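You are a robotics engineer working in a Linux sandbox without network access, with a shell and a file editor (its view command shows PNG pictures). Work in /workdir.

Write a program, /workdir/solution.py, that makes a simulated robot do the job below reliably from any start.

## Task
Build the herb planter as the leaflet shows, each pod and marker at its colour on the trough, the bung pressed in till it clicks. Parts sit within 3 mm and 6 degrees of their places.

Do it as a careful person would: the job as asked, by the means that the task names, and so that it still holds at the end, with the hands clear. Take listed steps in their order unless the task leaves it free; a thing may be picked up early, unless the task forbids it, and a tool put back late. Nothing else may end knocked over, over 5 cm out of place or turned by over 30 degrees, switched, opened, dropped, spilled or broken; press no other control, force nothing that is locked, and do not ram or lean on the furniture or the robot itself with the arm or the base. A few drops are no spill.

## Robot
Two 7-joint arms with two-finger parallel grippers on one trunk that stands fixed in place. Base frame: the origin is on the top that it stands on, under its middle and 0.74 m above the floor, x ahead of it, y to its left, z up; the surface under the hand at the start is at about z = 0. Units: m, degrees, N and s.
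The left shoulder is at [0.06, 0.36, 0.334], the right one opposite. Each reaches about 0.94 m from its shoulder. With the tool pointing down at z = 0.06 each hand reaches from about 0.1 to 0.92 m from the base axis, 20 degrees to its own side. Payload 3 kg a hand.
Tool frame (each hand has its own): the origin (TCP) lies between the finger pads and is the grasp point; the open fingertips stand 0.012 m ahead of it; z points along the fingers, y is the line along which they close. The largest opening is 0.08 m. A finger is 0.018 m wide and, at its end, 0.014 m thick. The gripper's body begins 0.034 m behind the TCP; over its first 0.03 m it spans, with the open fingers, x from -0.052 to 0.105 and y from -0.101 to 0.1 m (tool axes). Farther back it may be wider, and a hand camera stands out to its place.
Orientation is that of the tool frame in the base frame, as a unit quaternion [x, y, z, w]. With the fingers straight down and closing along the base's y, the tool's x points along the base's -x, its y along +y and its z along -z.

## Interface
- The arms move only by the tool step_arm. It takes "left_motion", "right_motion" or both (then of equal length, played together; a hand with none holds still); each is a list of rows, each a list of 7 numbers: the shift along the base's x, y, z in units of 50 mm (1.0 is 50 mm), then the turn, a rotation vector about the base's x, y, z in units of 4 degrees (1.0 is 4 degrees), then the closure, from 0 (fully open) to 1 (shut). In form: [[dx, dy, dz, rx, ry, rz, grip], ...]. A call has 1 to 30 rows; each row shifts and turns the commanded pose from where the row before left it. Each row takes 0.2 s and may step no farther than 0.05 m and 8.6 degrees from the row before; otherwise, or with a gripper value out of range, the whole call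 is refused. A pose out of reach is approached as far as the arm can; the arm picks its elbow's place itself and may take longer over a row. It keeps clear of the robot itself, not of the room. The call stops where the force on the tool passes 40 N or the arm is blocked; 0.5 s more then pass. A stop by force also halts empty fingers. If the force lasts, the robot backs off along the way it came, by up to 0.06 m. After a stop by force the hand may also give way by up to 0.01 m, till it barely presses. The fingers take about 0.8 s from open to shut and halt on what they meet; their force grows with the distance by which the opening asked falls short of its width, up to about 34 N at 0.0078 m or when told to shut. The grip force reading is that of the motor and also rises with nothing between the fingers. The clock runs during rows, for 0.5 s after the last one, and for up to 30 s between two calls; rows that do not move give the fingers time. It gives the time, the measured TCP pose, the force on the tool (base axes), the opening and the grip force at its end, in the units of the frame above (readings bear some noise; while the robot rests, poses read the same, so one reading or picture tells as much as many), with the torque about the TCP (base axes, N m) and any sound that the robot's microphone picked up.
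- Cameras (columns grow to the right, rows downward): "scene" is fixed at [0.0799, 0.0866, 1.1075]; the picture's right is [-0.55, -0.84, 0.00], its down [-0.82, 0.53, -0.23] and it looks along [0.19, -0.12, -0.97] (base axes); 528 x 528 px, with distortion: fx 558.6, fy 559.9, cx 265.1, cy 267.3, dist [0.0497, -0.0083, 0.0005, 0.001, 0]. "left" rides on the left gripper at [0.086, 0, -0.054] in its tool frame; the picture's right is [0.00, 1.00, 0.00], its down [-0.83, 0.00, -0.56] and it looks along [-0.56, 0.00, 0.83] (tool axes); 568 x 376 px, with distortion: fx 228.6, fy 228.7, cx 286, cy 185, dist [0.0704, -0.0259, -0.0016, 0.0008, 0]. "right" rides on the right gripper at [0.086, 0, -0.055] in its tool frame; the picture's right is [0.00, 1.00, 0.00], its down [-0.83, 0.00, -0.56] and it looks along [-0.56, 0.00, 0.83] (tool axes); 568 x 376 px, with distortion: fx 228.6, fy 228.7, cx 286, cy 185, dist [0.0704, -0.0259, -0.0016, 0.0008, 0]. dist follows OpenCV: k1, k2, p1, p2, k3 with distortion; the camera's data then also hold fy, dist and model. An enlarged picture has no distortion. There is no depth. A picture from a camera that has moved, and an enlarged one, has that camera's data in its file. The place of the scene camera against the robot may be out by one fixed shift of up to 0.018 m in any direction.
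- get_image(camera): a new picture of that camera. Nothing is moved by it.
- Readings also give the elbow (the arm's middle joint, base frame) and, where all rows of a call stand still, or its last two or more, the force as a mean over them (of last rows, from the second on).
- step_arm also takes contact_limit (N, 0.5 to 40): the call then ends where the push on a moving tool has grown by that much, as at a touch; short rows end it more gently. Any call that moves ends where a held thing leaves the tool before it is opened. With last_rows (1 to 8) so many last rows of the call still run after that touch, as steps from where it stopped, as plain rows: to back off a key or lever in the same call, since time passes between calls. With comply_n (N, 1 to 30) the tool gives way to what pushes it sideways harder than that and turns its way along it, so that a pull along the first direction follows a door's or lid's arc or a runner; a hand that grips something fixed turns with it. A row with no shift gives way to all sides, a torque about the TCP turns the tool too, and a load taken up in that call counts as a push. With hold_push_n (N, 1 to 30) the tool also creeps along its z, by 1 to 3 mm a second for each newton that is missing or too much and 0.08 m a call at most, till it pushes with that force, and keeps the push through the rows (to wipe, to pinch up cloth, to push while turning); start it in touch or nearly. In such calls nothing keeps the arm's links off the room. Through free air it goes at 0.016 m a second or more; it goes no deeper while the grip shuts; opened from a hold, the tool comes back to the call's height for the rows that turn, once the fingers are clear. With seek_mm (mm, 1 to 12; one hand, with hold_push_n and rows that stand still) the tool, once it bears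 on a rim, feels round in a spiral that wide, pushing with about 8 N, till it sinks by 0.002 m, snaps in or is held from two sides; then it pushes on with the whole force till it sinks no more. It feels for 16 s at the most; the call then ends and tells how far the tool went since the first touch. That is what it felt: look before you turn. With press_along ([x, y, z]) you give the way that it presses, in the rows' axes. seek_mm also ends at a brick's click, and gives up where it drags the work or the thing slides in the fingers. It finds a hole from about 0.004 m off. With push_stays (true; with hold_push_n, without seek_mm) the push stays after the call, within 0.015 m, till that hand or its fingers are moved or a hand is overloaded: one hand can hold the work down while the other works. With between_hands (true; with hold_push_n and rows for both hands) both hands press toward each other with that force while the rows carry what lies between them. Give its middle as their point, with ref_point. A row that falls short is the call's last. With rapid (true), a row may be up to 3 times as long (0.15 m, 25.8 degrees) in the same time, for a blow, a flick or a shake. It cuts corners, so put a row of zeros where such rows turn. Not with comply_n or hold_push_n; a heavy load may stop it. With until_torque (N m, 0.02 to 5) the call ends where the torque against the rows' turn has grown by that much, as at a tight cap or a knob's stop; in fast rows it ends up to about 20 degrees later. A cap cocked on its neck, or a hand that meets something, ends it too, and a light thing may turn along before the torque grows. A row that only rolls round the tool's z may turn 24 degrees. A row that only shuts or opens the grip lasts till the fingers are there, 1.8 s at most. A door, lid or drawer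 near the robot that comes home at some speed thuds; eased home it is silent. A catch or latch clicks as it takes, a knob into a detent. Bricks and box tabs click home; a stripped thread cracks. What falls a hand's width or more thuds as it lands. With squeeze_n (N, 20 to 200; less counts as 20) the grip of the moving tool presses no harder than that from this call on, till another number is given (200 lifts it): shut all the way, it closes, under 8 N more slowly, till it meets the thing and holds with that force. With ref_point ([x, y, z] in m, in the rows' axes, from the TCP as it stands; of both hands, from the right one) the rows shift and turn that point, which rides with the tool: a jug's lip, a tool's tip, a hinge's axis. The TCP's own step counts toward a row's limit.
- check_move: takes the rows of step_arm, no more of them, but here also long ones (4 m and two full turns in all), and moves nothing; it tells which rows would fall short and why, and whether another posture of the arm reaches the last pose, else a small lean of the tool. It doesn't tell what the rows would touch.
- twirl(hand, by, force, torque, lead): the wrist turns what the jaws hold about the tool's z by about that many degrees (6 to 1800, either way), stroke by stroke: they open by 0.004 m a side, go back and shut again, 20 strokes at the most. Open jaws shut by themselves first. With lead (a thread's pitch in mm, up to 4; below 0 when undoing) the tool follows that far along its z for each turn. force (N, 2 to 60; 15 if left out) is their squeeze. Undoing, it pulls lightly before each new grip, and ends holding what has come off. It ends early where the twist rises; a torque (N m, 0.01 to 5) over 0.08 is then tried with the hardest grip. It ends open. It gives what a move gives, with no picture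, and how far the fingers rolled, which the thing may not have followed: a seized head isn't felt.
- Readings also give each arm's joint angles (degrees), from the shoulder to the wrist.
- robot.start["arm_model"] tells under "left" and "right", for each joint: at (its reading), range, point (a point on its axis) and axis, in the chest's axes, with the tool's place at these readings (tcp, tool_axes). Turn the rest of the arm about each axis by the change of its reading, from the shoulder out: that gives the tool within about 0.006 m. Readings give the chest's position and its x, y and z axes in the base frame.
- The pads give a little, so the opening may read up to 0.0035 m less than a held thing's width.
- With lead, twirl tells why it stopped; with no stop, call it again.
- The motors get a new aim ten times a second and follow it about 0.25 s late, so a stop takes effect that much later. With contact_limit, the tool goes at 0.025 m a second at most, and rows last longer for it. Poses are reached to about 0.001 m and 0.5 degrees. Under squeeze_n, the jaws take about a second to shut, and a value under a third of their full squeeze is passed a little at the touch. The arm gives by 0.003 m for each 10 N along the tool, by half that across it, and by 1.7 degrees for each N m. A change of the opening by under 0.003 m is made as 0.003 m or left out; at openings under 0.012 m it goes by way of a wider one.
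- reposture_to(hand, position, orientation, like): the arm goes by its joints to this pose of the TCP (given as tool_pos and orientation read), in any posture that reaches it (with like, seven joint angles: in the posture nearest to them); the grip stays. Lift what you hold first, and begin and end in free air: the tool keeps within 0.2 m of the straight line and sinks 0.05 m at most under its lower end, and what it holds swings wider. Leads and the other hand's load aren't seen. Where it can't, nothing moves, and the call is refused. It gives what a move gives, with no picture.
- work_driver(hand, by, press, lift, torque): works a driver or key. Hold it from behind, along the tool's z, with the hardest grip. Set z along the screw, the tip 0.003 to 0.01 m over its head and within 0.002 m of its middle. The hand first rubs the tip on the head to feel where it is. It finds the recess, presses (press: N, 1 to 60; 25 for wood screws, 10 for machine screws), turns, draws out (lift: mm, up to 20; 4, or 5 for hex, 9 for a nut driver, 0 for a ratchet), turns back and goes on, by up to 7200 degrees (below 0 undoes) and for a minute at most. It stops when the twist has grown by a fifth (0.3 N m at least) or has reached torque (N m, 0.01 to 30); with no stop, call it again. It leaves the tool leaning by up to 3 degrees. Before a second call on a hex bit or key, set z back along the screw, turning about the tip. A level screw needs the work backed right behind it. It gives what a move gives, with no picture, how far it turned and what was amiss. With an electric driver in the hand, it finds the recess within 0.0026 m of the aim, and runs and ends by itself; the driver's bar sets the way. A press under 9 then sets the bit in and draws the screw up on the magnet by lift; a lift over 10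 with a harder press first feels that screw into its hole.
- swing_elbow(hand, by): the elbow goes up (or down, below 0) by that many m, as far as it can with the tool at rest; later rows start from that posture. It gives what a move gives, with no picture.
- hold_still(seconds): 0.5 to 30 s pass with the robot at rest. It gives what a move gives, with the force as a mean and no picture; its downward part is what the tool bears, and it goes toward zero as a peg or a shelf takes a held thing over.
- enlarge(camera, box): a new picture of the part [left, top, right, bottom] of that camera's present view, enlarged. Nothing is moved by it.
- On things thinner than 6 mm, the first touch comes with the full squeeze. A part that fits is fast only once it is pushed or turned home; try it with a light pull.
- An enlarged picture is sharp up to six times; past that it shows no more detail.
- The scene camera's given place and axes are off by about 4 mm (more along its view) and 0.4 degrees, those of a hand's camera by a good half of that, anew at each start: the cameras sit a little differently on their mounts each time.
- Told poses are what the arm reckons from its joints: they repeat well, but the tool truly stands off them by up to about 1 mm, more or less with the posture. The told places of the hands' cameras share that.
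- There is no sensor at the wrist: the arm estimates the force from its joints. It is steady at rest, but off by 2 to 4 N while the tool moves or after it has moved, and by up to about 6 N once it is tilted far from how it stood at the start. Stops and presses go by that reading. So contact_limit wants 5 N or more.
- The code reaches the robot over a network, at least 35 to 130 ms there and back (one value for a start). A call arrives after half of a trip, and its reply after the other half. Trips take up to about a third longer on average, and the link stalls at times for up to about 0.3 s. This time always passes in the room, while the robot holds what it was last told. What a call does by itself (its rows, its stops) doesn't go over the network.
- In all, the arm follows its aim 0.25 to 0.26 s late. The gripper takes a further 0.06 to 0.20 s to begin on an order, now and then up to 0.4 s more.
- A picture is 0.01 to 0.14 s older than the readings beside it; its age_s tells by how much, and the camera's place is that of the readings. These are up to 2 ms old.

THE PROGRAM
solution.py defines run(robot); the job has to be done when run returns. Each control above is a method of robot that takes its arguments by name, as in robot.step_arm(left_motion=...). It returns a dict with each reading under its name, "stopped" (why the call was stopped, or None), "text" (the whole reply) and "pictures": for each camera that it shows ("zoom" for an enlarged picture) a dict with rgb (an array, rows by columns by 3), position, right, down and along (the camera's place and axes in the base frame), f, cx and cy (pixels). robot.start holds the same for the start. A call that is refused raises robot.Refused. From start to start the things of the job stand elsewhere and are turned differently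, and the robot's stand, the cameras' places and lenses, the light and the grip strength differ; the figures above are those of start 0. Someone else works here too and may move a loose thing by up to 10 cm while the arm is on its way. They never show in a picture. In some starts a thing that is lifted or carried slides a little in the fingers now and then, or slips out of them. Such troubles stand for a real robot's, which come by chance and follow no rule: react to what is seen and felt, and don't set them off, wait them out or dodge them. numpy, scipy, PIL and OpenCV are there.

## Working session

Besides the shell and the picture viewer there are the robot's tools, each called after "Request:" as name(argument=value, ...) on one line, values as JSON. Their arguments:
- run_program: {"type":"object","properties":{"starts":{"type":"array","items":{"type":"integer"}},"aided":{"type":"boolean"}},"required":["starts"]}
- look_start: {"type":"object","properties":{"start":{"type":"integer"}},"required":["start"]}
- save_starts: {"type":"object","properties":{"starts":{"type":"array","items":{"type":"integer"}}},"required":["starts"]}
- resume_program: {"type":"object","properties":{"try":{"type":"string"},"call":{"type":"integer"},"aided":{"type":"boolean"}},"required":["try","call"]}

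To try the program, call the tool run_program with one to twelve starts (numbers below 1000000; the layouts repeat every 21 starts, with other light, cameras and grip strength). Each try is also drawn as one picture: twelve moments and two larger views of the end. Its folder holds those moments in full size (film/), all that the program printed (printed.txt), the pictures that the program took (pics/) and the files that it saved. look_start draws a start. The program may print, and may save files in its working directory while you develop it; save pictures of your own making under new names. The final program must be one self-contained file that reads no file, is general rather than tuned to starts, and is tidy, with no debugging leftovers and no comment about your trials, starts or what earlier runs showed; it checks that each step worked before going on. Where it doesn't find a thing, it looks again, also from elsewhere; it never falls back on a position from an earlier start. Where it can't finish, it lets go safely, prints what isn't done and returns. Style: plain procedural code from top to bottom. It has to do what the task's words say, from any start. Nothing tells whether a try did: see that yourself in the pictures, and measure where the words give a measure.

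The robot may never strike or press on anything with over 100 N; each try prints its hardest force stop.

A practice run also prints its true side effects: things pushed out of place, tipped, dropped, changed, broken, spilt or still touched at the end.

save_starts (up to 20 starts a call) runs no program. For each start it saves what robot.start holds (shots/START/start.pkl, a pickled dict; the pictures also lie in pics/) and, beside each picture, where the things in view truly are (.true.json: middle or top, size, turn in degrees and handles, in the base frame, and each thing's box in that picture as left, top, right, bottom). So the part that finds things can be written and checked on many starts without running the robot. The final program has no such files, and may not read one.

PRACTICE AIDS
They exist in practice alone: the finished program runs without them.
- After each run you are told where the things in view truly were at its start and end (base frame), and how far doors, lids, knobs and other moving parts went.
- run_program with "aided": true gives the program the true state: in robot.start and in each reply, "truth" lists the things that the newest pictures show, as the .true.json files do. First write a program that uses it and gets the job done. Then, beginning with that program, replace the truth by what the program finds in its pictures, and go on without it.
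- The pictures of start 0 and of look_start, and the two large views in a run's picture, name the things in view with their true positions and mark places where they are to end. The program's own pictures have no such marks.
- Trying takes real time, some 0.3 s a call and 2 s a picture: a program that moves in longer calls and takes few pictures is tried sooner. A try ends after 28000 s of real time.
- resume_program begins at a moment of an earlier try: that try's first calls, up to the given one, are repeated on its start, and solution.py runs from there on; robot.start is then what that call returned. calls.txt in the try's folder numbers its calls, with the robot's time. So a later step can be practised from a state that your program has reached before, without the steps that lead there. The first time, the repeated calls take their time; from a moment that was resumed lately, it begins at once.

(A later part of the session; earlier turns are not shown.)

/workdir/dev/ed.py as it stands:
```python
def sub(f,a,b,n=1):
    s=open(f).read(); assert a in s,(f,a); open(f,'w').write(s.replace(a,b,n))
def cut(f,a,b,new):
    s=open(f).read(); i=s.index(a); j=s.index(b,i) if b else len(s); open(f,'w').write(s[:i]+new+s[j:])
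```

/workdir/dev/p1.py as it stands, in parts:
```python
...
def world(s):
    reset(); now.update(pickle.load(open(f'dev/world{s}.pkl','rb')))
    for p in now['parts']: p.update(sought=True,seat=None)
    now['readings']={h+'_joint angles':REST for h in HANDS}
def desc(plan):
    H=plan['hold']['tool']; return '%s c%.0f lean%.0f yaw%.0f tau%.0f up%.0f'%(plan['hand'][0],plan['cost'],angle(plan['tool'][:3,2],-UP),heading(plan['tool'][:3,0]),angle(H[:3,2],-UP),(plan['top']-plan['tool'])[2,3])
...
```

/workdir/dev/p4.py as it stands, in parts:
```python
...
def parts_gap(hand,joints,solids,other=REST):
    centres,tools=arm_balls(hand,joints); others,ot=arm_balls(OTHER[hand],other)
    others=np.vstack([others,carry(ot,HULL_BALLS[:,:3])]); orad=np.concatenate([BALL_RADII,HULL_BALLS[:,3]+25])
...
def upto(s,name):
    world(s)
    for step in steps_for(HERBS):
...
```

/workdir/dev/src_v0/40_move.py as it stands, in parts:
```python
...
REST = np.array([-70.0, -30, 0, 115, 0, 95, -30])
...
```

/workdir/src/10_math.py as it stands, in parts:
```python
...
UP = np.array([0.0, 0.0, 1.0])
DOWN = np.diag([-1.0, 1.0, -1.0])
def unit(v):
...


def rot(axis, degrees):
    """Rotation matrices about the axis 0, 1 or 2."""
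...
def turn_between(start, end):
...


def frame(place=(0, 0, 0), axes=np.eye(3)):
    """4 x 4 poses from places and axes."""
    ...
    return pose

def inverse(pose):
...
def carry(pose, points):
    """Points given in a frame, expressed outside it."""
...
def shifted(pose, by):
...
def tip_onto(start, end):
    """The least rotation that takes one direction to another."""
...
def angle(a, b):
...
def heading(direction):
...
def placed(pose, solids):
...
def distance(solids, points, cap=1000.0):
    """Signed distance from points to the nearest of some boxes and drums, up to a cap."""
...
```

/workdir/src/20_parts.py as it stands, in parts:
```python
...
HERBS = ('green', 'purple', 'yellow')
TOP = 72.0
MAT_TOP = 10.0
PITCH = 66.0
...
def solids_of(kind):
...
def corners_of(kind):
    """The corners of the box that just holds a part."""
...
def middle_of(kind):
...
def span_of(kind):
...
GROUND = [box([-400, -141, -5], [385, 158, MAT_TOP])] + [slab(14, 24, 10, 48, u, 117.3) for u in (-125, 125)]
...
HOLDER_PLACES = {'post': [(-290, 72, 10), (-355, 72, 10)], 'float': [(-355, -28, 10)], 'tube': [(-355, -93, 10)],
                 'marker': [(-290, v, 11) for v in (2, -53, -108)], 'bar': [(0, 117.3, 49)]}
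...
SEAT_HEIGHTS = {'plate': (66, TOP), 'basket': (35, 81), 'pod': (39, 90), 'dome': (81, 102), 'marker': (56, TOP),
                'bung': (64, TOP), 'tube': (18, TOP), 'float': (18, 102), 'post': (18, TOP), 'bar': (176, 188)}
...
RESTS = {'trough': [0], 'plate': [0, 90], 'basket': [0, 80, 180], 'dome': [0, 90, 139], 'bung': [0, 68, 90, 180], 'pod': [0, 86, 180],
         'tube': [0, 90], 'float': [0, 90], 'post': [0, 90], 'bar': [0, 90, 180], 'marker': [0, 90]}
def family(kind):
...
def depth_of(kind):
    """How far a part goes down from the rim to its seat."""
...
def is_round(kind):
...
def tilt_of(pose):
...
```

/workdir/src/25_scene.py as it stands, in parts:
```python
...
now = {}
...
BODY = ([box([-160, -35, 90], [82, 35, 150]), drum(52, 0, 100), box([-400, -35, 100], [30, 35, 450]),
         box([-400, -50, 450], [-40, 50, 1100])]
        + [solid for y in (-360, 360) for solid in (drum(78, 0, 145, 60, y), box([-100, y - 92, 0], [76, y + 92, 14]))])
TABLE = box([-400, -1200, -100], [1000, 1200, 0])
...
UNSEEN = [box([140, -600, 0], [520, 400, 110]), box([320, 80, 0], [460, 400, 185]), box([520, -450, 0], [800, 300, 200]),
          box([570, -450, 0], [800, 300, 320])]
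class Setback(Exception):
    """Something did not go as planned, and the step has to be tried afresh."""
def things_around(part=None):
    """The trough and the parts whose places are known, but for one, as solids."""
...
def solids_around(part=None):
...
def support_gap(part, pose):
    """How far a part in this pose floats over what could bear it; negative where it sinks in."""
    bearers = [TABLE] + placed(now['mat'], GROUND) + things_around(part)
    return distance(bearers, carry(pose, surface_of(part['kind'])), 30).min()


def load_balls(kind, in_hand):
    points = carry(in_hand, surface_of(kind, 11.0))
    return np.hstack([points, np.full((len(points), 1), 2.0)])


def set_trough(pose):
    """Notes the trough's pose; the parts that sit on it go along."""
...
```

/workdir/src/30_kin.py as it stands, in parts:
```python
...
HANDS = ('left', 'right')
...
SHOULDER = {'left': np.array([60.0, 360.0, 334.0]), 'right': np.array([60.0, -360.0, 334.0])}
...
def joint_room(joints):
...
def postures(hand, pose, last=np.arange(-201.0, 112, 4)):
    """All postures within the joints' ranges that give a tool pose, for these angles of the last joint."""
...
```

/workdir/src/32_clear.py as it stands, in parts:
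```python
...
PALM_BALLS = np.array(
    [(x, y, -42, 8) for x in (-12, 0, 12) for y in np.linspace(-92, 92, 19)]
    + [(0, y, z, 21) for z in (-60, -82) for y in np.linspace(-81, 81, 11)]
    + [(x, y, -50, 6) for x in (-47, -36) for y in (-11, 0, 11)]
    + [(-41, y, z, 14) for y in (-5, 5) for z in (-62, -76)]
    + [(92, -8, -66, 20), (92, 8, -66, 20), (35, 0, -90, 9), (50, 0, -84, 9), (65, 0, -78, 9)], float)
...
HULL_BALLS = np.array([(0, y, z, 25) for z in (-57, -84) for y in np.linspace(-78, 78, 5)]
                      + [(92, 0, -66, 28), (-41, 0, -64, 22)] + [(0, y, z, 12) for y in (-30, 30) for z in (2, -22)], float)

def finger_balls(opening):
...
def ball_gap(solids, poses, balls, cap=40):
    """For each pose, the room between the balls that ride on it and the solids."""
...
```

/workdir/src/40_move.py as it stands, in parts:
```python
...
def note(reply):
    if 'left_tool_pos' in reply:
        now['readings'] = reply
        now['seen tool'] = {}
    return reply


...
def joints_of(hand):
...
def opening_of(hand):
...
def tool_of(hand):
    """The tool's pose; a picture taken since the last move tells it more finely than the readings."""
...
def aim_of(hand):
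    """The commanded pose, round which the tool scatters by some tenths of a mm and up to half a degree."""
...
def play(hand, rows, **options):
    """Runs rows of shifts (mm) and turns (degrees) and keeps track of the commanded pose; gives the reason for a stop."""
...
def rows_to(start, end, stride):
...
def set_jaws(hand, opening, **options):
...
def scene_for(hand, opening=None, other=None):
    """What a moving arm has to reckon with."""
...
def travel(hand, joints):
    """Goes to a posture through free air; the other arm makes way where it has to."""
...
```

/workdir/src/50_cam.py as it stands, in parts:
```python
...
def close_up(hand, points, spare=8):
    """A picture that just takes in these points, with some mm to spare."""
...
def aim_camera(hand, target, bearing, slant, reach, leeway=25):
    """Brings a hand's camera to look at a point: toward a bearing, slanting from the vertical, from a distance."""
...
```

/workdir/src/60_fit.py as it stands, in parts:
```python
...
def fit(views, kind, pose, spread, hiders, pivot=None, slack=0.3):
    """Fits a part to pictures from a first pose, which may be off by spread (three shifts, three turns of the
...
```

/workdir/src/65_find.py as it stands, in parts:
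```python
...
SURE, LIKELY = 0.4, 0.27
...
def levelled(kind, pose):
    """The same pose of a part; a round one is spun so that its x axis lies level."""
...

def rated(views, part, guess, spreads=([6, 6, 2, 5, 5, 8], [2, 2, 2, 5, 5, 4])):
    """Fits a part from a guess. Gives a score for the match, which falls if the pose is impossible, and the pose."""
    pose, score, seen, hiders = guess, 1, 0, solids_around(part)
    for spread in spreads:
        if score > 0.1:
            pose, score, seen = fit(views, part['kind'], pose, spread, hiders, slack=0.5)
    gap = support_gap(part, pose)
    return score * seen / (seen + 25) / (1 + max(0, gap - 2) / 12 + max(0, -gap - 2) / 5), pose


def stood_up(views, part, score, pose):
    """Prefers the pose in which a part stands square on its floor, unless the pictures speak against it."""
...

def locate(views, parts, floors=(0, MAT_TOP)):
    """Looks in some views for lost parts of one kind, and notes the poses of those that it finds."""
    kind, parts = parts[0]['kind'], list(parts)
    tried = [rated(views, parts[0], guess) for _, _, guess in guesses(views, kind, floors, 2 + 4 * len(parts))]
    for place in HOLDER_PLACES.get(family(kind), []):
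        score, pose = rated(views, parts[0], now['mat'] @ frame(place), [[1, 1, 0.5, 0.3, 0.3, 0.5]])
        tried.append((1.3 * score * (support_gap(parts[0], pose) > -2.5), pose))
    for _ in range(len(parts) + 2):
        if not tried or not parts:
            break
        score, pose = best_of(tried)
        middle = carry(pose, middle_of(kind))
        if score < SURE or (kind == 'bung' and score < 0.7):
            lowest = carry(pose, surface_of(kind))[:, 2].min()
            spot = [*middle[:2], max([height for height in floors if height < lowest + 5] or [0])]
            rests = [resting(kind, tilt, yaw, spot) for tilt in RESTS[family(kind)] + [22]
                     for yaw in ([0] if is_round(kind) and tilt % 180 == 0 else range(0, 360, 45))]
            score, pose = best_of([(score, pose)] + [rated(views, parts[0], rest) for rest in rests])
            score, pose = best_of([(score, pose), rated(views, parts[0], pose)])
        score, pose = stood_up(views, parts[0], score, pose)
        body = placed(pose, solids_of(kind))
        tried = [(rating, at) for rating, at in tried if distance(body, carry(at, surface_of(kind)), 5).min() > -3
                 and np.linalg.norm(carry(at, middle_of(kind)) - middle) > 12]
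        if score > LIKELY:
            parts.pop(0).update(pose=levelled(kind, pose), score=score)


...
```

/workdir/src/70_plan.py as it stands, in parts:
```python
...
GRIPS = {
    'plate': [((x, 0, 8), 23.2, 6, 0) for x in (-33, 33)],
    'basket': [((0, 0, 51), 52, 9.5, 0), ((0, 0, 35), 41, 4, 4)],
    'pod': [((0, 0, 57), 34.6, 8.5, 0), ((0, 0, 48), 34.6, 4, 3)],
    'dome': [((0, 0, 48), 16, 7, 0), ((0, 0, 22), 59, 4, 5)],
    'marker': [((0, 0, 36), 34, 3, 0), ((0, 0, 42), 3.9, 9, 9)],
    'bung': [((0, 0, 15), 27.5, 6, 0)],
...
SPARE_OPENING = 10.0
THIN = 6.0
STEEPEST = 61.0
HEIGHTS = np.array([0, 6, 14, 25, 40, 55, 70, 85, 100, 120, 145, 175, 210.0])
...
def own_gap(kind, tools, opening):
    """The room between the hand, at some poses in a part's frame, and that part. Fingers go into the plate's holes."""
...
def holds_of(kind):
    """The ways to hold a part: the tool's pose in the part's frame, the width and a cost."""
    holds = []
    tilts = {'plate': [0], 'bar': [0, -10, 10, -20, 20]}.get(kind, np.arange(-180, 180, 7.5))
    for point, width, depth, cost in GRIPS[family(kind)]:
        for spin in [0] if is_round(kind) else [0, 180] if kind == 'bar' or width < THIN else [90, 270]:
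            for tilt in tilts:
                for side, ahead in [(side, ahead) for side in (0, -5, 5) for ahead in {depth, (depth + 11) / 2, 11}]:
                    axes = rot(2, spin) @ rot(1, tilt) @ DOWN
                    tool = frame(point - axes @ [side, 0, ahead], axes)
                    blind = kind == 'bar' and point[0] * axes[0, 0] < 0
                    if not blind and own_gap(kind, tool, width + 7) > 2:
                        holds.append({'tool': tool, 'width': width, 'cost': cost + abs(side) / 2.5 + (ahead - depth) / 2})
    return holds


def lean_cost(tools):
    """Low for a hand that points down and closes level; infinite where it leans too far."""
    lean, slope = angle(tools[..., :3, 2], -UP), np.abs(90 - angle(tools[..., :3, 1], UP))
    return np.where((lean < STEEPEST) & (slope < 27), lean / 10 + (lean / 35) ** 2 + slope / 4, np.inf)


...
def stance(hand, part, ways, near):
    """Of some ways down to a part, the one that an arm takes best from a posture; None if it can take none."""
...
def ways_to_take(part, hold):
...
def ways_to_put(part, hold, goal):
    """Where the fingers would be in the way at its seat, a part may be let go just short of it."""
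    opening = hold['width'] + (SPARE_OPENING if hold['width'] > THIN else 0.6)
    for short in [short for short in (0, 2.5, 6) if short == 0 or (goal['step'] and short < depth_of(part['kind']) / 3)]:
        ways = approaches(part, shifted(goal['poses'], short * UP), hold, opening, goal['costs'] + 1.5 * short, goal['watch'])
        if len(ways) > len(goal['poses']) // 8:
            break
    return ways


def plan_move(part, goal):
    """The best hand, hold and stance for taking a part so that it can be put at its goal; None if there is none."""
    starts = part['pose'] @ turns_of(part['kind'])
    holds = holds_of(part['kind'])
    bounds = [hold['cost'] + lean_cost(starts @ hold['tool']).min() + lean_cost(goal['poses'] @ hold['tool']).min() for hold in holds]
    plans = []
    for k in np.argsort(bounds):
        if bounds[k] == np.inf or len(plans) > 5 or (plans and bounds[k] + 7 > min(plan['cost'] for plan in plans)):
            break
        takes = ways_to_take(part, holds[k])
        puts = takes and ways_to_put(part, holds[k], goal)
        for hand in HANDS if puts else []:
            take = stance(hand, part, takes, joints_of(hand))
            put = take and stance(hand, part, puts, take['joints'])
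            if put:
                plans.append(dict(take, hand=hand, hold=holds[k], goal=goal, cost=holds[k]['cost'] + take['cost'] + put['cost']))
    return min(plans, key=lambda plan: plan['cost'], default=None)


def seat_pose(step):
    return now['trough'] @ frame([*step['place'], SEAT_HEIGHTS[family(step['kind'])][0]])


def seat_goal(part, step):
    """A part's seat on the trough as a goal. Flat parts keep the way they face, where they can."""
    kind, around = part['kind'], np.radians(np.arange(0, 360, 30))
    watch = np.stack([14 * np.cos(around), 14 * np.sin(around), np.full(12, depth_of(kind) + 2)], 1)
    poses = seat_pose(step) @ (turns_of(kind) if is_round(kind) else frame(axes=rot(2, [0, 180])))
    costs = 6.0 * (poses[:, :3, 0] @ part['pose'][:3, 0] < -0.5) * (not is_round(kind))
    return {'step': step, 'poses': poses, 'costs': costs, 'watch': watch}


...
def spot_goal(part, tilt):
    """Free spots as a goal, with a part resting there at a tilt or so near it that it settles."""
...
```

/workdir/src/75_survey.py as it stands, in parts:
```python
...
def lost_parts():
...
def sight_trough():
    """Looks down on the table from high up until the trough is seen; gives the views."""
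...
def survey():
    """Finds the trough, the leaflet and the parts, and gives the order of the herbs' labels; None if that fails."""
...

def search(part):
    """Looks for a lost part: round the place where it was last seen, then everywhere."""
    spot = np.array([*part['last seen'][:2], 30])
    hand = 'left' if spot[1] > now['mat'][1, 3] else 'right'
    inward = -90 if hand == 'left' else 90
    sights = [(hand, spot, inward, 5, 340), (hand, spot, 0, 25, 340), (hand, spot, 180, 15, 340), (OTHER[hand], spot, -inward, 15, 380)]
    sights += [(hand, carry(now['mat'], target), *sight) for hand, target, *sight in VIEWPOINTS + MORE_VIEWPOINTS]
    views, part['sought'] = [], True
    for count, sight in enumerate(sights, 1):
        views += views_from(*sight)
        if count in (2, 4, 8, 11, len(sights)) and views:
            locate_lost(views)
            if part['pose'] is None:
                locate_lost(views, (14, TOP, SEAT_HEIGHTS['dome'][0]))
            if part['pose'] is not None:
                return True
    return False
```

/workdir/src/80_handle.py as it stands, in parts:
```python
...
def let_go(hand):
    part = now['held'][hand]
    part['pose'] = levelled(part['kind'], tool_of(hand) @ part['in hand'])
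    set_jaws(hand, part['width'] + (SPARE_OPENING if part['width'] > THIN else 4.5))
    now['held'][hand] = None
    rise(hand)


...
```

```bash
cd /workdir && export OMP_NUM_THREADS=1 && python3 - <<'E'
exec(open('dev/ed.py').read())
sub('src/70_plan.py',"'marker': [((0, 0, 36), 34, 3, 0), ((0, 0, 42), 3.9, 9, 9)],","'marker': [((0, 0, 36), 34, 3, 0)],")
sub('src/70_plan.py',"THIN = 6.0\n","")
sub('src/70_plan.py',"[0, 180] if kind == 'bar' or width < THIN else","[0, 180] if kind == 'bar' else")
sub('src/70_plan.py',"    opening = hold['width'] + (SPARE_OPENING if hold['width'] > THIN else 0.6)\n","    opening = hold['width'] + SPARE_OPENING\n")
sub('src/80_handle.py',"part['width'] + (SPARE_OPENING if part['width'] > THIN else 4.5))","part['width'] + SPARE_OPENING)")
E
cat > dev/p6.py <<'E'
exec(open('/workdir/dev/p4.py').read().split("if __name__=='__main__':\n    step")[0])
def show(tag,f):
    t=time.time(); p=f(); print(tag,p and desc(p),'%.1fs'%(time.time()-t),flush=True)
step,part=upto(6,'yellow marker'); tube=[p for p in now['parts'] if p['kind']=='tube'][0]
show('tube away',lambda:plan_move(tube,spot_goal(tube,0))); tube['pose']=None
show('marker without tube',lambda:plan_move(part,seat_goal(part,step)))
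for s in (6,4):
    world(s); b=[p for p in now['parts'] if p['kind']=='bung'][0]
    show('bung early %d'%s,lambda:plan_move(b,spot_goal(b,180*(s==4))))
    for o in sorted(now['parts'],key=lambda p:np.linalg.norm((p['pose']-b['pose'])[:2,3]))[1:4]: o['pose']=None
    show(' alone',lambda:plan_move(b,spot_goal(b,180*(s==4))))
E
python3 dev/p6.py
```

```text
tube away r c16 lean8 yaw-169 tau8 up100 2.5s
marker without tube l c36 lean23 yaw-177 tau23 up85 2.7s
bung early 6 None 2.4s
 alone None 5.0s
bung early 4 None 1.8s
 alone None 4.5s
```

```bash
cd /workdir && export OMP_NUM_THREADS=1 && cat > dev/p7.py <<'E'
exec(open('/workdir/dev/p4.py').read().split("if __name__=='__main__':\n    step")[0])
step,part=upto(4,'bung'); S=solids_around(part); c=part['pose'][:3,3]*[1,1,0]+[0,0,12]
balls=np.vstack([PALM_BALLS,finger_balls(37)])
for lean in (25,35,45,55):
  for flip in (0,180):
    for yaw in range(30,121,15):
        A=rot(2,yaw+180)@rot(1,-lean)@rot(2,flip)@DOWN; T=frame(c-A@[0,0,7],A)
        g=ball_gap(S,T,PALM_BALLS,30); b=distance(BODY,carry(T,HULL_BALLS[:,:3]))-HULL_BALLS[:,3]-16; o=''
        if b.min()<0: continue
        for h in HANDS:
            J=postures(h,T,np.arange(-197.,108,3)); J=J[joint_room(J)>4]
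            if len(J): G=parts_gap(h,J,S); k=G.min(1).argmax(); o+=' %s %s'%(h[0],G[k].round())
        print('lean',lean,'from %.0f camdir %.0f'%(heading(-A[:,2]),heading(A[:,0])),'palm %.0f body %.0f(%d)'%(g,b.min(),b.argmin()),o)
E
python3 dev/p7.py
```

```text
lean 35 from 30 camdir 30 palm -11 body 6(14)  l [  6.  41. 143. 206.  31.]
lean 35 from 45 camdir 45 palm -11 body 13(11)  l [ 13.  42. 191. 200.  33.] r [ 13. 384. 553. -34.  33.]
lean 35 from 60 camdir 60 palm -11 body 9(12)  l [  9.  22. 173. 247.  27.] r [  9. 353. 548. -33.  27.]
lean 35 from 75 camdir 75 palm -6 body 1(12)  l [  1.  15. 141. 250.  32.] r [  1. 329. 557. -29.  32.]
lean 45 from 30 camdir 30 palm -23 body 6(14)  l [  6.  54. 142. 206.  13.] r [  6. 297. 328.  54.  13.]
lean 45 from 45 camdir 45 palm -23 body 14(14)  l [ 14.  56. 238. 199.  14.] r [ 14. 283. 312.  56.  14.]
lean 45 from 60 camdir 60 palm -23 body 10(12)  l [ 10.  56. 212. 232.  13.] r [ 10. 283. 301.  56.  13.]
lean 45 from 75 camdir 75 palm -21 body 2(12)  l [  2.  48. 175. 236.  21.] r [  2. 295. 295.  56.  21.]
lean 55 from 30 camdir 30 palm -41 body 7(14)  l [  7.  67. 172. 208. -22.] r [  7. 287. 310.  67. -22.]
lean 55 from 45 camdir 45 palm -41 body 15(14)  l [  4.  70. 219. 197.  -7.] r [ 15. 264. 286.  70.  -7.]
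lean 55 from 60 camdir 60 palm -41 body 10(12)  l [ 10.  71. 250. 218.   0.] r [  2. 270. 286.  71.   0.]
lean 55 from 75 camdir 75 palm -41 body 2(12)  l [  2.  70. 202. 219.  13.] r [  2. 279. 277.  70.  13.]
lean 55 from 30 camdir -150 palm -10 body 6(10)  l [  6.  27. 172. 208. -22.] r [  6. 240. 225.  27. -22.]
lean 55 from 45 camdir -135 palm -10 body 7(10)  l [  4.  27. 219. 197.  -7.] r [  5. 244. 250.  27.  -7.]
lean 55 from 60 camdir -120 palm -5 body 7(10)  l [  7.  28. 295. 250.   5.] r [  7. 277. 295.  28.   5.]
lean 55 from 75 camdir -105 palm 0 body 2(14)  l [  2.  28. 231. 227.  23.] r [  2. 279. 277.  28.  20.]
```

```bash
cd /workdir && export OMP_NUM_THREADS=1 && python3 - <<'E'
exec(open('dev/ed.py').read())
sub('src/32_clear.py',"""                      + [(92, 0, -66, 28), (-41, 0, -64, 22)] + [(0, y, z, 12) for y in (-30, 30) for z in (2, -22)], float)""",
"""                      + [(92, 0, -66, 26), (-41, 0, -62, 18)] + [(0, y, z, 11) for y in (-22, 22) for z in (2, -22)], float)""")
sub('src/70_plan.py',"def lean_cost(tools):",'''def tight_holds(part):
    """For a round part that stands too near to something for the usual holds: the roomiest of many random ones."""
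    kind, chance = part['kind'], np.random.default_rng(3)
    point, width, depth, _ = GRIPS[family(kind)][0]
    spin, roll, tilt, side, ahead = chance.uniform([0, -14, -180, -6, depth], [360, 14, 180, 6, 12], (150000, 5)).T
    axes = rot(2, spin) @ rot(0, roll) @ rot(1, tilt) @ DOWN
    tools = frame(point - side[:, None] * axes[:, :, 0] - ahead[:, None] * axes[:, :, 2], axes)
    tools = tools[lean_cost(part['pose'] @ tools) < np.inf]
    tools = tools[ball_gap(BODY, part['pose'] @ tools, HULL_BALLS) > 26]
    rooms = []
    for some in np.split(tools, range(1000, len(tools), 1000)) if len(tools) else []:
        rooms.extend(np.min([ball_gap(solids_around(part), part['pose'] @ some, PALM_BALLS, 10) - 2.4,
                             3 * ball_gap(solids_around(part), part['pose'] @ some, finger_balls(width + SPARE_OPENING), 4) - 2,
                             ball_gap(BODY, part['pose'] @ some, HULL_BALLS) - 26, 3 * own_gap(kind, some, width + 8) - 2], 0))
    holds = [{'tool': tool, 'width': width, 'cost': abs(90 - angle(tool[:3, 1], UP)) / 4 + max(0, 6 - room)}
             for tool, room in zip(tools, rooms) if room > 0]
    return sorted(holds, key=lambda hold: hold['cost'])[:200]


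def lean_cost(tools):''')
sub('src/70_plan.py','''def plan_move(part, goal):''','''def plan_move(part, goal, holds=None):''')
sub('src/70_plan.py','''    holds = holds_of(part['kind'])
''','''    holds = holds_of(part['kind']) if holds is None else holds
''')
sub('src/70_plan.py',"dict(take, hand=hand, hold=holds[k], goal=goal,","dict(take, part=part, hand=hand, hold=holds[k], goal=goal,")
E
cat > dev/p6.py <<'E'
exec(open('/workdir/dev/p4.py').read().split("if __name__=='__main__':\n    step")[0])
def show(tag,f):
    t=time.time(); p=f(); print(tag,p and desc(p),p and (90-angle(p['hold']['tool'][:3,1],UP),p['hold']['cost'],p['joints'].round()),'%.1fs'%(time.time()-t),flush=True)
for s in (6,4):
  for early in (0,1):
    step,b=upto(s,'bung')
    if early: world(s); b=[p for p in now['parts'] if p['kind']=='bung'][0]
    t=time.time(); H=tight_holds(b); print(len(H),[round(h['cost'],1) for h in H[:5]],time.time()-t)
    show('bung %d early %d'%(s,early),lambda:plan_move(b,spot_goal(b,180*(s==4)),H))
E
python3 dev/p6.py
```

```text
4 [np.float64(7.8), np.float64(7.8), np.float64(7.9), np.float64(8.8)] 0.44214439392089844
bung 6 early 0 l c49 lean23 yaw59 tau23 up98 (np.float64(12.46574734679372), np.float64(7.936099312284368), array([ 76.,  23.,   6., 130.,  -3.,   4., -35.])) 1.3s
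71 [np.float64(4.3), np.float64(4.8), np.float64(4.8), np.float64(5.3), np.float64(5.4)] 0.348905086517334
bung 6 early 1 l c39 lean9 yaw15 tau9 up99 (np.float64(8.986171464780284), np.float64(6.458213169539798), array([ 75.,  23.,   5., 123.,  -2.,  26., -83.])) 1.5s
0 [] 0.20620298385620117
bung 4 early 0 None None 0.0s
0 [] 0.17553329467773438
bung 4 early 1 None None 0.0s
```

```bash
cd /workdir && export OMP_NUM_THREADS=1 && python3 - <<'E'
exec(open('dev/ed.py').read())
cut('src/70_plan.py',"def tight_holds(part):","def lean_cost(tools):",'''def tight_holds(part):
    """For a round part that stands too near to something for the usual holds: the roomiest of many random ones."""
    kind, solids, chance = part['kind'], solids_around(part), np.random.default_rng(3)
    point, width, depth, _ = GRIPS[family(kind)][0]
    low, high = np.array([-360, -14, -180, -6, depth]), np.array([360, 14, 180, 6, 12])
    trials = chance.uniform(low, high, (40000, 5))
    for scatter in (1, 0.6, 0.4, 0.2):
        spin, roll, tilt, side, ahead = trials.T[..., None]
        axes = (rot(2, spin) @ rot(0, roll) @ rot(1, tilt) @ DOWN)[:, 0]
        holds = frame(point - side * axes[:, :, 0] - ahead * axes[:, :, 2], axes)
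        usable = lean_cost(part['pose'] @ holds) < np.inf
        trials, holds, tools = trials[usable], holds[usable], part['pose'] @ holds[usable]
        room = np.min([ball_gap(solids, tools, PALM_BALLS, 10) - 2.4, ball_gap(BODY, tools, HULL_BALLS) - 26,
                       3 * ball_gap(solids, tools, finger_balls(width + SPARE_OPENING), 4) - 2,
                       3 * own_gap(kind, holds, width + 8) - 2], 0)
        costs = np.abs(trials[:, 1]) / 5 + np.maximum(0, 6 - room)
        best = np.argsort(costs)[:300]
        trials = np.clip(trials[best] + scatter * chance.normal(0, [6, 3, 5, 2, 1], (15, len(best), 5)), low, high).reshape(-1, 5)
    return [{'tool': holds[k], 'width': width, 'cost': costs[k]} for k in best if room[k] > 0]


''')
E
python3 dev/p6.py;  sed 's/    return \[{.tool.: holds\[k\], .width.: width, .cost.: costs\[k\]} for k in best if room\[k\] > 0\]/    k=room.argmax(); print(room[k],angle(tools[k][:3,2],-UP),heading(tools[k][:3,0]),heading(-tools[k][:3,2]),tools[k][:3,3],ball_gap(solids,tools[k],PALM_BALLS,10),distance(BODY,carry(tools[k],HULL_BALLS[:,:3]))-HULL_BALLS[:,3],ball_gap(solids,tools[k],finger_balls(37),4)); return []/' src/70_plan.py > /tmp/pp.py; python3 - <<'E'
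exec(open('/workdir/dev/p4.py').read().split("if __name__=='__main__':\n    step")[0]); exec(open('/tmp/pp.py').read())
step,b=upto(4,'bung'); tight_holds(b)
E
```

```text
296 [np.float64(5.3), np.float64(5.4), np.float64(5.4), np.float64(5.5), np.float64(5.7)] 0.9555702209472656
bung 6 early 0 l c52 lean14 yaw60 tau14 up99 (np.float64(8.911239624648928), np.float64(6.875506210452246), array([ 78.,  23.,   3., 125.,  -4.,  18., -35.])) 3.5s
300 [np.float64(2.4), np.float64(2.4), np.float64(2.5), np.float64(2.5), np.float64(2.5)] 0.7337470054626465
bung 6 early 1 l c29 lean9 yaw16 tau9 up99 (np.float64(9.415459345517093), np.float64(2.658398570763576), array([ 84.,  22.,  -4., 123.,  -0.,  25., -83.])) 1.3s
94 [np.float64(5.3), np.float64(5.4), np.float64(5.4), np.float64(5.5), np.float64(5.6)] 0.7438387870788574
bung 4 early 0 l c40 lean26 yaw76 tau154 up100 (np.float64(-0.654781543205317), np.float64(5.685663263597117), array([ 54.,  29.,  25., 130., -24.,   0.,  -5.])) 20.0s
0 [] 0.8046836853027344
bung 4 early 1 None None 0.0s
1.2632179260253906 26.284223628632724 25.379365819834387 35.88977315686107 [ 123.75 -248.84   16.23] 4.19970703125 [ 93.04  70.64  48.5   34.05  29.81 103.23  80.92  59.77  45.95  41.58 126.49  27.26  42.07  55.75  27.87  38.15] 1.231825828552246
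```

```bash
cd /workdir && export OMP_NUM_THREADS=1 && cp -r src dev/src_v1 && python3 - <<'E'
exec(open('dev/ed.py').read())
# moving
sub('src/40_move.py',"""        now['seen tool'] = {}
    return reply""","""        now['seen tool'] = {}
        now['heard'] += str(reply.get('heard', ''))
    return reply""")
# scene
sub('src/25_scene.py',"def load_balls(kind, in_hand):",'''def settled(part):
    """The pose in which a part that has been let go comes to rest."""
    kind, pose = part['kind'], part['pose']
    tilt = min(RESTS[family(kind)], key=lambda rest: abs(rest - tilt_of(pose)))
    axes = tip_onto(pose[:3, 2], rot(2, heading(pose[:3, 2])) @ rot(1, tilt) @ UP) @ pose[:3, :3]
    rest = frame(carry(pose, middle_of(kind)) - axes @ middle_of(kind), axes)
    return shifted(rest, -UP * support_gap(part, rest))


def seat_pose(step):
    return now['trough'] @ frame([*step['place'], SEAT_HEIGHTS[family(step['kind'])][0]])


def sits_at(step, pose):
    """Whether a part in this pose has both of its ends at a step's seat, as nearly as the cameras can tell."""
    kind, on_seat = step['kind'], inverse(seat_pose(step)) @ pose
    ends = np.outer([0, 1], [0, 0, corners_of(kind)[-1, 2]]) if is_round(kind) else corners_of(kind)
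    misses = [np.linalg.norm(carry(on_seat, ends @ rot(2, half_turn)) - ends, axis=1) for half_turn in (0, 180)]
    return tilt_of(on_seat) < 5 and any(miss.mean() < 3.5 and miss.max() < 6 for miss in misses)


def load_balls(kind, in_hand):''')
cut('src/70_plan.py',"def seat_pose(step):","def seat_goal(part, step):","")
open('src/70_plan.py','a').write('''

def plan_to_spot(part):
    """A move after which a part lies better: nearer to upright, or else in a roomier place."""
    kind = part['kind']
    tilts = [tilt for tilt in RESTS[family(kind)] if tilt < tilt_of(part['pose']) + 12 and (tilt or family(kind) != 'marker')]
    for tilt in tilts:
        plan = plan_move(part, spot_goal(part, tilt))
        if plan:
            return plan
    return plan_move(part, spot_goal(part, tilts[-1]), tight_holds(part)) if is_round(kind) else None


def plan_to_clear(part, step):
    """A move that takes away the loose neighbour which keeps the hands from a part."""
    loose = [other for other in now['parts'] if other is not part and other['pose'] is not None and other['seat'] is None]
    for other in sorted(loose, key=lambda other: np.linalg.norm((other['pose'] - part['pose'])[:2, 3]))[:4]:
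        pose, other['pose'] = other['pose'], None
        helps = plan_move(part, seat_goal(part, step)) or plan_to_spot(part)
        other['pose'] = pose
        plan = helps and plan_to_spot(other)
        if plan:
            return plan
    return None


def plan_step(step, parts):
    """The next move for a step: of one of these parts to its seat, or else one that prepares for that."""
    parts, plans = sorted(parts, key=lambda part: -part['pose'][0, 3]), []
    for part in parts:
        if not any(plan['cost'] < 12 for plan in plans):
            plans += filter(None, [plan_move(part, seat_goal(part, step))])
    plans = plans or list(filter(None, map(plan_to_spot, parts)))
    plans = plans or list(filter(None, [plan_to_clear(part, step) for part in parts]))
    return min(plans, key=lambda plan: plan['cost'], default=None)
''')
# finding
sub('src/65_find.py',"def locate(views, parts, floors=(0, MAT_TOP)):","def locate(views, parts, floors):")
sub('src/65_find.py',"""    for place in HOLDER_PLACES.get(family(kind), []):
        score, pose = rated(views, parts[0], now['mat'] @ frame(place), [[1, 1, 0.5, 0.3, 0.3, 0.5]])
""","""    homes = [now['mat'] @ frame(place) for place in HOLDER_PLACES.get(family(kind), [])]
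    for home in homes + [seat_pose(part['bound for']) for part in parts if part['bound for']]:
        score, pose = rated(views, parts[0], home, [[1, 1, 0.5, 0.3, 0.3, 0.5]])
""")
sub('src/25_scene.py','''    bearers = [TABLE] + placed(now['mat'], GROUND) + things_around(part)
''','''    if part['bound for'] and sits_at(part['bound for'], pose):
        return 0
    bearers = [TABLE] + placed(now['mat'], GROUND) + things_around(part)
''')
sub('src/75_survey.py',"(14, TOP, SEAT_HEIGHTS['dome'][0])","(SEAT_HEIGHTS['post'][0], TOP, SEAT_HEIGHTS['dome'][0])")
sub('src/75_survey.py',"def search(part):",'''def regain_trough():
    """Finds the trough anew after it has been moved."""
    _, trough = sight_trough()
    if trough is None:
        raise Setback('the trough is nowhere to be seen')
    set_trough(trough @ frame(axes=rot(2, 180 * (trough[:3, 0] @ now['trough'][:3, 0] < 0))))


def search(part):''')
E
cat > src/80_handle.py <<'E'
# ---------------------------------------------------------------- taking and placing

GENTLE_GRIP, FIRM_GRIP = 20, 200
TOUCH = 7
BUNG_PUSH = 30


def box_of(part):
    return carry(part['pose'], corners_of(part['kind']))


def lose(part, why):
    part.update({'last seen': carry(part['pose'], middle_of(part['kind'])), 'pose': None, 'seat': None, 'sought': False})
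    raise Setback('the %s %s' % (part['kind'], why))


def check_held(hand):
    """Makes sure by the opening that a hand still has the part that it took, if any."""
    part = now['held'][hand]
    if part is None:
        return
    part['pose'] = tool_of(hand) @ part['in hand']
    if opening_of(hand) < part['width'] - (2 if part['width'] < 16 else part['width'] / 2):
        now['held'][hand] = None
        lose(part, 'has slipped out of the fingers')


def go_to(hand, joints):
    there = travel(hand, joints)
    play(hand, [np.zeros(6)] * (1 if there else 5))
    check_held(hand)
    if not there:
        raise Setback('the %s arm found no free way' % hand)


def come_down(hand, tool, way, height):
    """Lines the tool up with a pose where it is, then comes down along a way to a height over it, slowly at the end.
    Gives how far above that height it has ended, as after a touch."""
    start = aim_of(hand)
    above = max(height, (start[:3, 3] - tool[:3, 3]) @ way)
    stops = [start] + [shifted(tool, way * level) for level in (above, min(above, max(height, 7)), height)]
    rows = [row for one, two, stride in zip(stops, stops[1:], (5, 4.5, 1.5)) for row in rows_to(one, two, stride)]
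    play(hand, rows + [np.zeros(6)], contact_limit=TOUCH + 2)
    check_held(hand)
    miss = (tool_of(hand) - stops[-1])[:3, 3]
    if np.linalg.norm(miss) > 3.2:
        now['missed'][hand].append(start)
        raise Setback('the %s hand was held up on its way down' % hand)
    return miss @ way


def rise(hand):
    """Takes a hand, with what it holds, straight up until it is clear of everything."""
    scene = scene_for(hand)
    tools = np.array([shifted(tool_of(hand), height * UP) for height in range(0, 260, 10)])
    clear = ball_gap(scene['solids'], tools, scene['balls']) > 19
    if not clear[0]:
        top = tools[clear.argmax() if clear.any() else 12]
        slow = shifted(tools[0], UP * min(18, top[2, 3] - tools[0][2, 3]))
        play(hand, rows_to(tools[0], slow, 6) + rows_to(slow, top, 15) + [np.zeros(6)])


def refit(views, part, spreads):
    """Corrects a loose part's pose from close views; if the last one does not show it there, it counts as lost."""
    score, pose = stood_up(views, part, *rated(views, part, part['pose'], spreads))
    if min(score, rated(views[-1:], part, pose, [[0.5] * 6])[0]) < 0.8 * LIKELY:
        lose(part, 'is not where it was')
    part['pose'] = levelled(part['kind'], pose)


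def take(plan):
    """Looks at a part from above, then from nearer, grips it and lifts it."""
    part, hand, hold = plan['part'], plan['hand'], plan['hold']
    kind = part['kind']
    set_jaws(hand, hold['width'] + SPARE_OPENING)
    go_to(hand, plan['joints'])
    pose, way, views = plan['pose'], unit((plan['top'] - plan['tool'])[:3, 3]), []
    for height, spreads in ((24, [[6, 6, 2, 5, 5, 8], [2, 2, 1.5, 4, 4, 3]]), (0, [[1.5, 1.5, 1.5, 3, 3, 2]])):
        views.append(close_up(hand, box_of(part), 6 + height / 2))
        refit(views, part, spreads)
        pose = spun_like(kind, part['pose'], pose)
        tool = pose @ hold['tool']
        balls = np.vstack([PALM_BALLS, finger_balls(opening_of(hand))])
        if np.linalg.norm((tool - plan['tool'])[:3, 3]) > 12 or ball_gap(solids_around(part), tool, balls) < -1.5:
            raise Setback('the %s has to be taken another way' % kind)
        if come_down(hand, tool, way, height) > 0.8 and not height:
            play(hand, [np.append(0.8 * way, np.zeros(3)), np.zeros(6)])
    set_jaws(hand, 0, squeeze_n=FIRM_GRIP if kind in ('plate', 'bar', 'post', 'bung') else GENTLE_GRIP)
    if not -4 < opening_of(hand) - hold['width'] < 2:
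        set_jaws(hand, max(opening_of(hand), hold['width']) + SPARE_OPENING)
        now['missed'][hand].append(plan['top'])
        raise Setback('the fingers did not close on the %s' % kind)
    in_hand = inverse(tool_of(hand)) @ pose
    in_hand[1, 3] -= carry(in_hand, hold['tool'][:3, 3])[1]
    part.update({'in hand': in_hand, 'gripped': in_hand, 'width': opening_of(hand), 'bound for': plan['goal']['step']})
    now['held'][hand] = part
    rise(hand)


def look_in_hand(hand, views):
    """Measures how the part sits in the fingers: as it was gripped, unless the pictures show that it has slid."""
    part, tool = now['held'][hand], tool_of(hand)
    fits = []
    for spreads in ([[0.8, 0.6, 0.8, 0.6, 0.5, 0.6]], [[5, 1, 7, 2, 12, 3], [1.5, 0.6, 1.5, 1, 3, 1]]):
        pose = tool @ part['gripped']
        for spread in spreads:
            pose, score, _ = fit(views, part['kind'], pose, spread, [], tool, 0.15)
        fits.append((score, pose))
    slid = fits[1][0] > 1.12 * fits[0][0]
    score, part['pose'] = fits[int(slid)]
    part['in hand'] = inverse(tool) @ part['pose']
    if slid:
        part['gripped'] = part['in hand']
    return score


def look_at_trough(views, part):
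    """Measures the trough's pose in close views round a part; gives how it has changed."""
    hiders = [solid for other in now['parts'] if other['pose'] is not None
              for solid in placed(other['pose'], solids_of(other['kind']))]
    pose, score = now['trough'], 0
    pivot = frame([*part['pose'][:2, 3], TOP], pose[:3, :3])
    for spread in ([3, 3, 1, 0.1, 0.1, 1], [0.7, 0.7, 0.7, 0.1, 0.1, 0.3]):
        pose, score, _ = fit(views, 'trough', pose, spread, hiders, pivot, 0.15)
    if score < 0.2:
        regain_trough()
        raise Setback('the trough was not where it had been')
    change = pose @ inverse(now['trough'])
    set_trough(pose)
    return change


def peer_past(hand):
    """Measures the trough from a little aside, for a held part that hides it; gives how it has changed."""
    aside = np.append(-55 * now['trough'][:3, 1], np.zeros(3))
    play(hand, [aside / 4] * 4 + [np.zeros(6)] * 2)
    check_held(hand)
    change = look_at_trough([close_up(hand, carry(now['trough'], corners_of('trough')))], now['held'][hand])
    play(hand, [-aside / 4] * 4 + [np.zeros(6)] * 2)
    check_held(hand)
    return change


def line_up(hand, pose, step):
    """Looks at the held part and its seat, comes down to just over the rim, and looks again until the part stands
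    square over it. Gives the part's pose at the seat as it is seen from there."""
    part = now['held'][hand]
    kind, planned = part['kind'], part['in hand']
    depth = depth_of(kind) if step else 0
    if step and kind == 'bar':
        pose = peer_past(hand) @ pose
    for look in range(4):
        views = [close_up(hand, box_of(part))]
        seat_shows = step and kind != 'bar'
        if seat_shows:
            views.append(close_up(hand, carry(pose, [(x, y, depth + z) for x in (-30, 30) for y in (-30, 30) for z in (0, 20)])))
        look_in_hand(hand, views)
        if seat_shows:
            pose = look_at_trough(views, part) @ pose
        if np.linalg.norm(turn_between(planned, part['in hand'])) > 6:
            raise Setback('the %s has turned in the fingers' % kind)
        pose = spun_like(kind, pose, part['pose'])
        askew = np.linalg.norm(turn_between(part['pose'], pose))
        if look and askew < 0.3 + 0.15 * look and np.linalg.norm((pose - part['pose'])[:2, 3]) < 2:
            break
        come_down(hand, pose @ inverse(part['in hand']), UP, depth + 5)
    return pose


def sink(hand, place):
    """Takes the TCP over a place, then down to it until it touches, slowly at both ends; gives how far short it is."""
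    start = aim_of(hand)
    over = frame([*place[:2], start[2, 3]], start[:3, :3])
    way = max(0, start[2, 3] - place[2] + 1.5)
    stops = [shifted(over, -UP * depth) for depth in (0, min(9, way), max(min(9, way), way - 6), way)]
    rows = rows_to(start, over, 2)
    for upper, lower, stride in zip(stops, stops[1:], (1, 3.5, 1)):
        rows += rows_to(upper, lower, stride)
    play(hand, rows + [np.zeros(6)], contact_limit=TOUCH)
    check_held(hand)
    return tool_of(hand)[2, 3] - place[2]


def let_go(hand):
    part = now['held'][hand]
    set_jaws(hand, part['width'] + SPARE_OPENING)
    now['held'][hand] = None
    rise(hand)
    part['pose'] = levelled(part['kind'], settled(part))


def put(hand, goal):
    """Carries the held part over its goal, lines it up, lowers it until it sits, and lets go."""
    part, step = now['held'][hand], goal['step']
    kind = part['kind']
    hold = {'tool': inverse(part['in hand']), 'width': part['width']}
    chosen = stance(hand, part, ways_to_put(part, hold, goal), joints_of(hand))
    if chosen is None:
        raise Setback('the %s cannot be put there as it is held' % kind)
    go_to(hand, chosen['joints'])
    short = chosen['pose'][2, 3] - seat_pose(step)[2, 3] if step else 0
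    pose = line_up(hand, shifted(chosen['pose'], -short * UP), step)
    place = pose[:3, 3] - tool_of(hand)[:3, :3] @ part['in hand'][:3, 3]
    allowed = np.inf if step is None else depth_of(kind) - 2 if kind == 'bung' else short + 2
    now['heard'] = ''
    left = sink(hand, place)
    if left > allowed:
        play(hand, [np.zeros(6)] * 3, hold_push_n=10, seek_mm=3, press_along=[0, 0, -1])
        left = sink(hand, np.append(aim_of(hand)[:2, 3], place[2]))
    if left > allowed:
        raise Setback('the %s stuck %.0f mm short of its seat' % (kind, left))
    let_go(hand)
    if step:
        part.update(pose=levelled(kind, pose), seat=step)


def set_down(hand):
    """Frees a hand of its part: on a free spot, or failing that on whatever is under it."""
    part = now['held'][hand]
    for tilt in sorted(RESTS[family(part['kind'])], key=lambda rest: abs(rest - tilt_of(part['pose']))) * 2:
        if now['held'][hand]:
            attempt(put, hand, spot_goal(part, tilt))
    if now['held'][hand]:
        sink(hand, tool_of(hand)[:3, 3] - UP * box_of(part)[:, 2].min())
        let_go(hand)


def attempt(action, *arguments):
    """Gives an action's result, or None after a setback, from which the hands back off."""
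    try:
        return action(*arguments)
    except Setback as setback:
        print('Setback: %s.' % setback)
        for hand in HANDS:
            rise(hand)
        return None


def press_home(part):
    """Presses the bung with the shut fingertips until it clicks."""
    hold = {'tool': frame([0, 0, corners_of('bung')[-1, 2] + depth_of('bung') + 14], DOWN), 'width': -SPARE_OPENING}
    ways = ways_to_take(part, hold)
    options = [dict(chosen, hand=hand) for hand in HANDS for chosen in [stance(hand, part, ways, joints_of(hand))] if chosen]
    if not options:
        raise Setback('the bung cannot be reached')
    chosen = min(options, key=lambda option: option['cost'])
    hand, home = chosen['hand'], chosen['tool'][:3, 3] - UP * (depth_of('bung') + 2)
    set_jaws(hand, 0, squeeze_n=GENTLE_GRIP)
    go_to(hand, chosen['joints'])
    come_down(hand, chosen['tool'], UP, 3)
    sink(hand, home)
    play(hand, [np.zeros(6)] * 12, hold_push_n=BUNG_PUSH, press_along=[0, 0, -1])
    left = tool_of(hand)[2, 3] - home[2]
    rise(hand)
    if abs(left) > (3 if 'snap' in now['heard'] or 'click' in now['heard'] else 1.2):
        raise Setback('the bung has not clicked home')
    return True


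def seen_seated(views, part):
    """Whether some views show a part at its seat; where they show it near it, its pose is corrected."""
    hiders, step = solids_around(part), part['seat']
    near, near_score, _ = fit(views, part['kind'], part['pose'], [1.2, 1.2, 1.2, 1.5, 1.5, 1], hiders)
    pose, score = part['pose'], 0
    for spread in ([4, 4, 7, 7, 7, 2], [1.5, 1.5, 1.5, 2, 2, 1]):
        pose, score, _ = fit(views, part['kind'], pose, spread, hiders)
    if score < 1.25 * near_score:
        pose, score = near, near_score
    return score > LIKELY and sits_at(step, pose), score, pose


def confirm(hand, part):
    """Checks in a picture that a part sits at its seat, and in case of doubt from other sides as well."""
    views = [close_up(hand, box_of(part), 25)]
    for bearing in (0, 90, -90, None):
        sits, score, pose = seen_seated(views, part)
        if sits:
            return True
        if bearing is not None and aim_camera(hand, box_of(part).mean(0), bearing, 30, 130 + span_of(part['kind']), 50):
            views = views[1:] + [close_up(hand, box_of(part), 25)] if bearing == 0 else views + [close_up(hand, box_of(part), 25)]
    if score < LIKELY:
        lose(part, 'does not show at its seat')
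    part.update(pose=levelled(part['kind'], pose), seat=None)
    raise Setback('the %s does not sit right' % part['kind'])
E
cat > src/90_run.py <<'E'
# ---------------------------------------------------------------- the job

def steps_for(herbs):
    """The leaflet's steps in their order: the kind of part and its place on the trough."""
    pots = [(k * PITCH, 8) for k in (-1, 0, 1)]
    steps = ([('plate', (0, 8))] + [('basket', pot) for pot in pots] + [(herb + ' pod', pot) for herb, pot in zip(herbs, pots)]
             + [('dome', pot) for pot in pots] + [(herb + ' marker', (pot[0], -39)) for herb, pot in zip(herbs, pots)]
             + [('bung', (-121, -30)), ('tube', (121, -30)), ('float', (121, -30)), ('post', (148, 8)), ('post', (-148, 8)),
                ('bar', (0, 8))])
    return [{'kind': kind, 'place': place} for kind, place in steps]


def parts_for(step):
    """The loose parts that could serve a step, after a search for any that have gone missing."""
    for part in lost_parts():
        if not part['sought']:
            search(part)
    parts = [part for part in now['parts'] if part['kind'] == step['kind'] and part['seat'] is None]
    if all(part['pose'] is None for part in parts) and not search(parts[0]):
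        raise Setback('the %s is nowhere to be seen' % step['kind'])
    return [part for part in parts if part['pose'] is not None]


def move_part(plan):
    """Takes a part and puts it at its goal; if that fails three times, it is set down."""
    part, hand, step = plan['part'], plan['hand'], plan['goal']['step']
    take(plan)
    for _ in range(3):
        if now['held'][hand]:
            attempt(put, hand, seat_goal(part, step) if step else plan['goal'])
    if now['held'][hand]:
        set_down(hand)


def try_step(step):
    """One go at a step; tells whether its part now sits at its seat."""
    parts = parts_for(step)
    part = next((part for part in parts if sits_at(step, part['pose'])), None)
    if part:
        part['seat'] = step
        hand = min(HANDS, key=lambda hand: np.linalg.norm(SHOULDER[hand] - part['pose'][:3, 3]))
    else:
        plan = plan_step(step, parts)
        if plan is None:
            lose(parts[0], 'cannot be taken as it seems to lie')
        move_part(plan)
        part, hand = plan['part'], plan['hand']
    if part['seat'] is None:
        return False
    if part['kind'] == 'bung' and any(attempt(press_home, part) for _ in range(3)):
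        return True
    if part['kind'] == 'bung':
        lose(part, 'does not go home')
    return confirm(hand, part)


def do_step(step):
    return any(attempt(try_step, step) for _ in range(10))


def build(steps):
    """Does the steps in their order as far as it can; gives those that are left."""
    for number, step in enumerate(steps):
        if not do_step(step):
            return steps[number:]
    return []


def finish(left):
    """Frees and parks the hands, and tells what is left to do."""
    for hand in HANDS:
        if now['held'][hand]:
            attempt(set_down, hand)
        rise(hand)
        travel(hand, REST)
    print('Not done: %s.' % ', '.join(step['kind'] for step in left) if left else 'The planter is built.')


def begin(robot):
    now.clear()
    now.update({'robot': robot, 'trough': None, 'fixtures': UNSEEN, 'lens': robot.start['pictures'], 'heard': '',
                'missed': {hand: [] for hand in HANDS}})
    for name, first in (('closure', 0), ('held', None), ('camera fix', np.eye(4)),
                        ('tool offset', np.zeros(3)), ('colour cast', np.zeros(2))):
        now[name] = dict.fromkeys(HANDS, first)
    now['parts'] = [{'kind': step['kind'], 'pose': None, 'seat': None, 'bound for': None, 'sought': True,
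                     'last seen': np.array([330.0, -90, 0])} for step in steps_for(HERBS)]
    note(robot.start)
    now['aim'] = {hand: tool_of(hand) for hand in HANDS}


def run(robot):
    begin(robot)
    travel('right', REST)
    herbs = survey() or survey()
    if herbs is None:
        print('The trough or its labels could not be made out.')
    finish(build(steps_for(herbs)) if herbs else steps_for(HERBS))
E
python3 - <<'E'
exec(open('/workdir/dev/ed.py').read())
sub('/workdir/src/65_find.py',"def rated(views, part,",'''def spun_like(kind, pose, like):
    """The same pose of a part; a round one is spun so that it differs least from another pose."""
    return frame(pose[:3, 3], tip_onto(like[:3, 2], pose[:3, 2]) @ like[:3, :3]) if is_round(kind) else pose


def rated(views, part,''')
E
```

```text
(no output)
```

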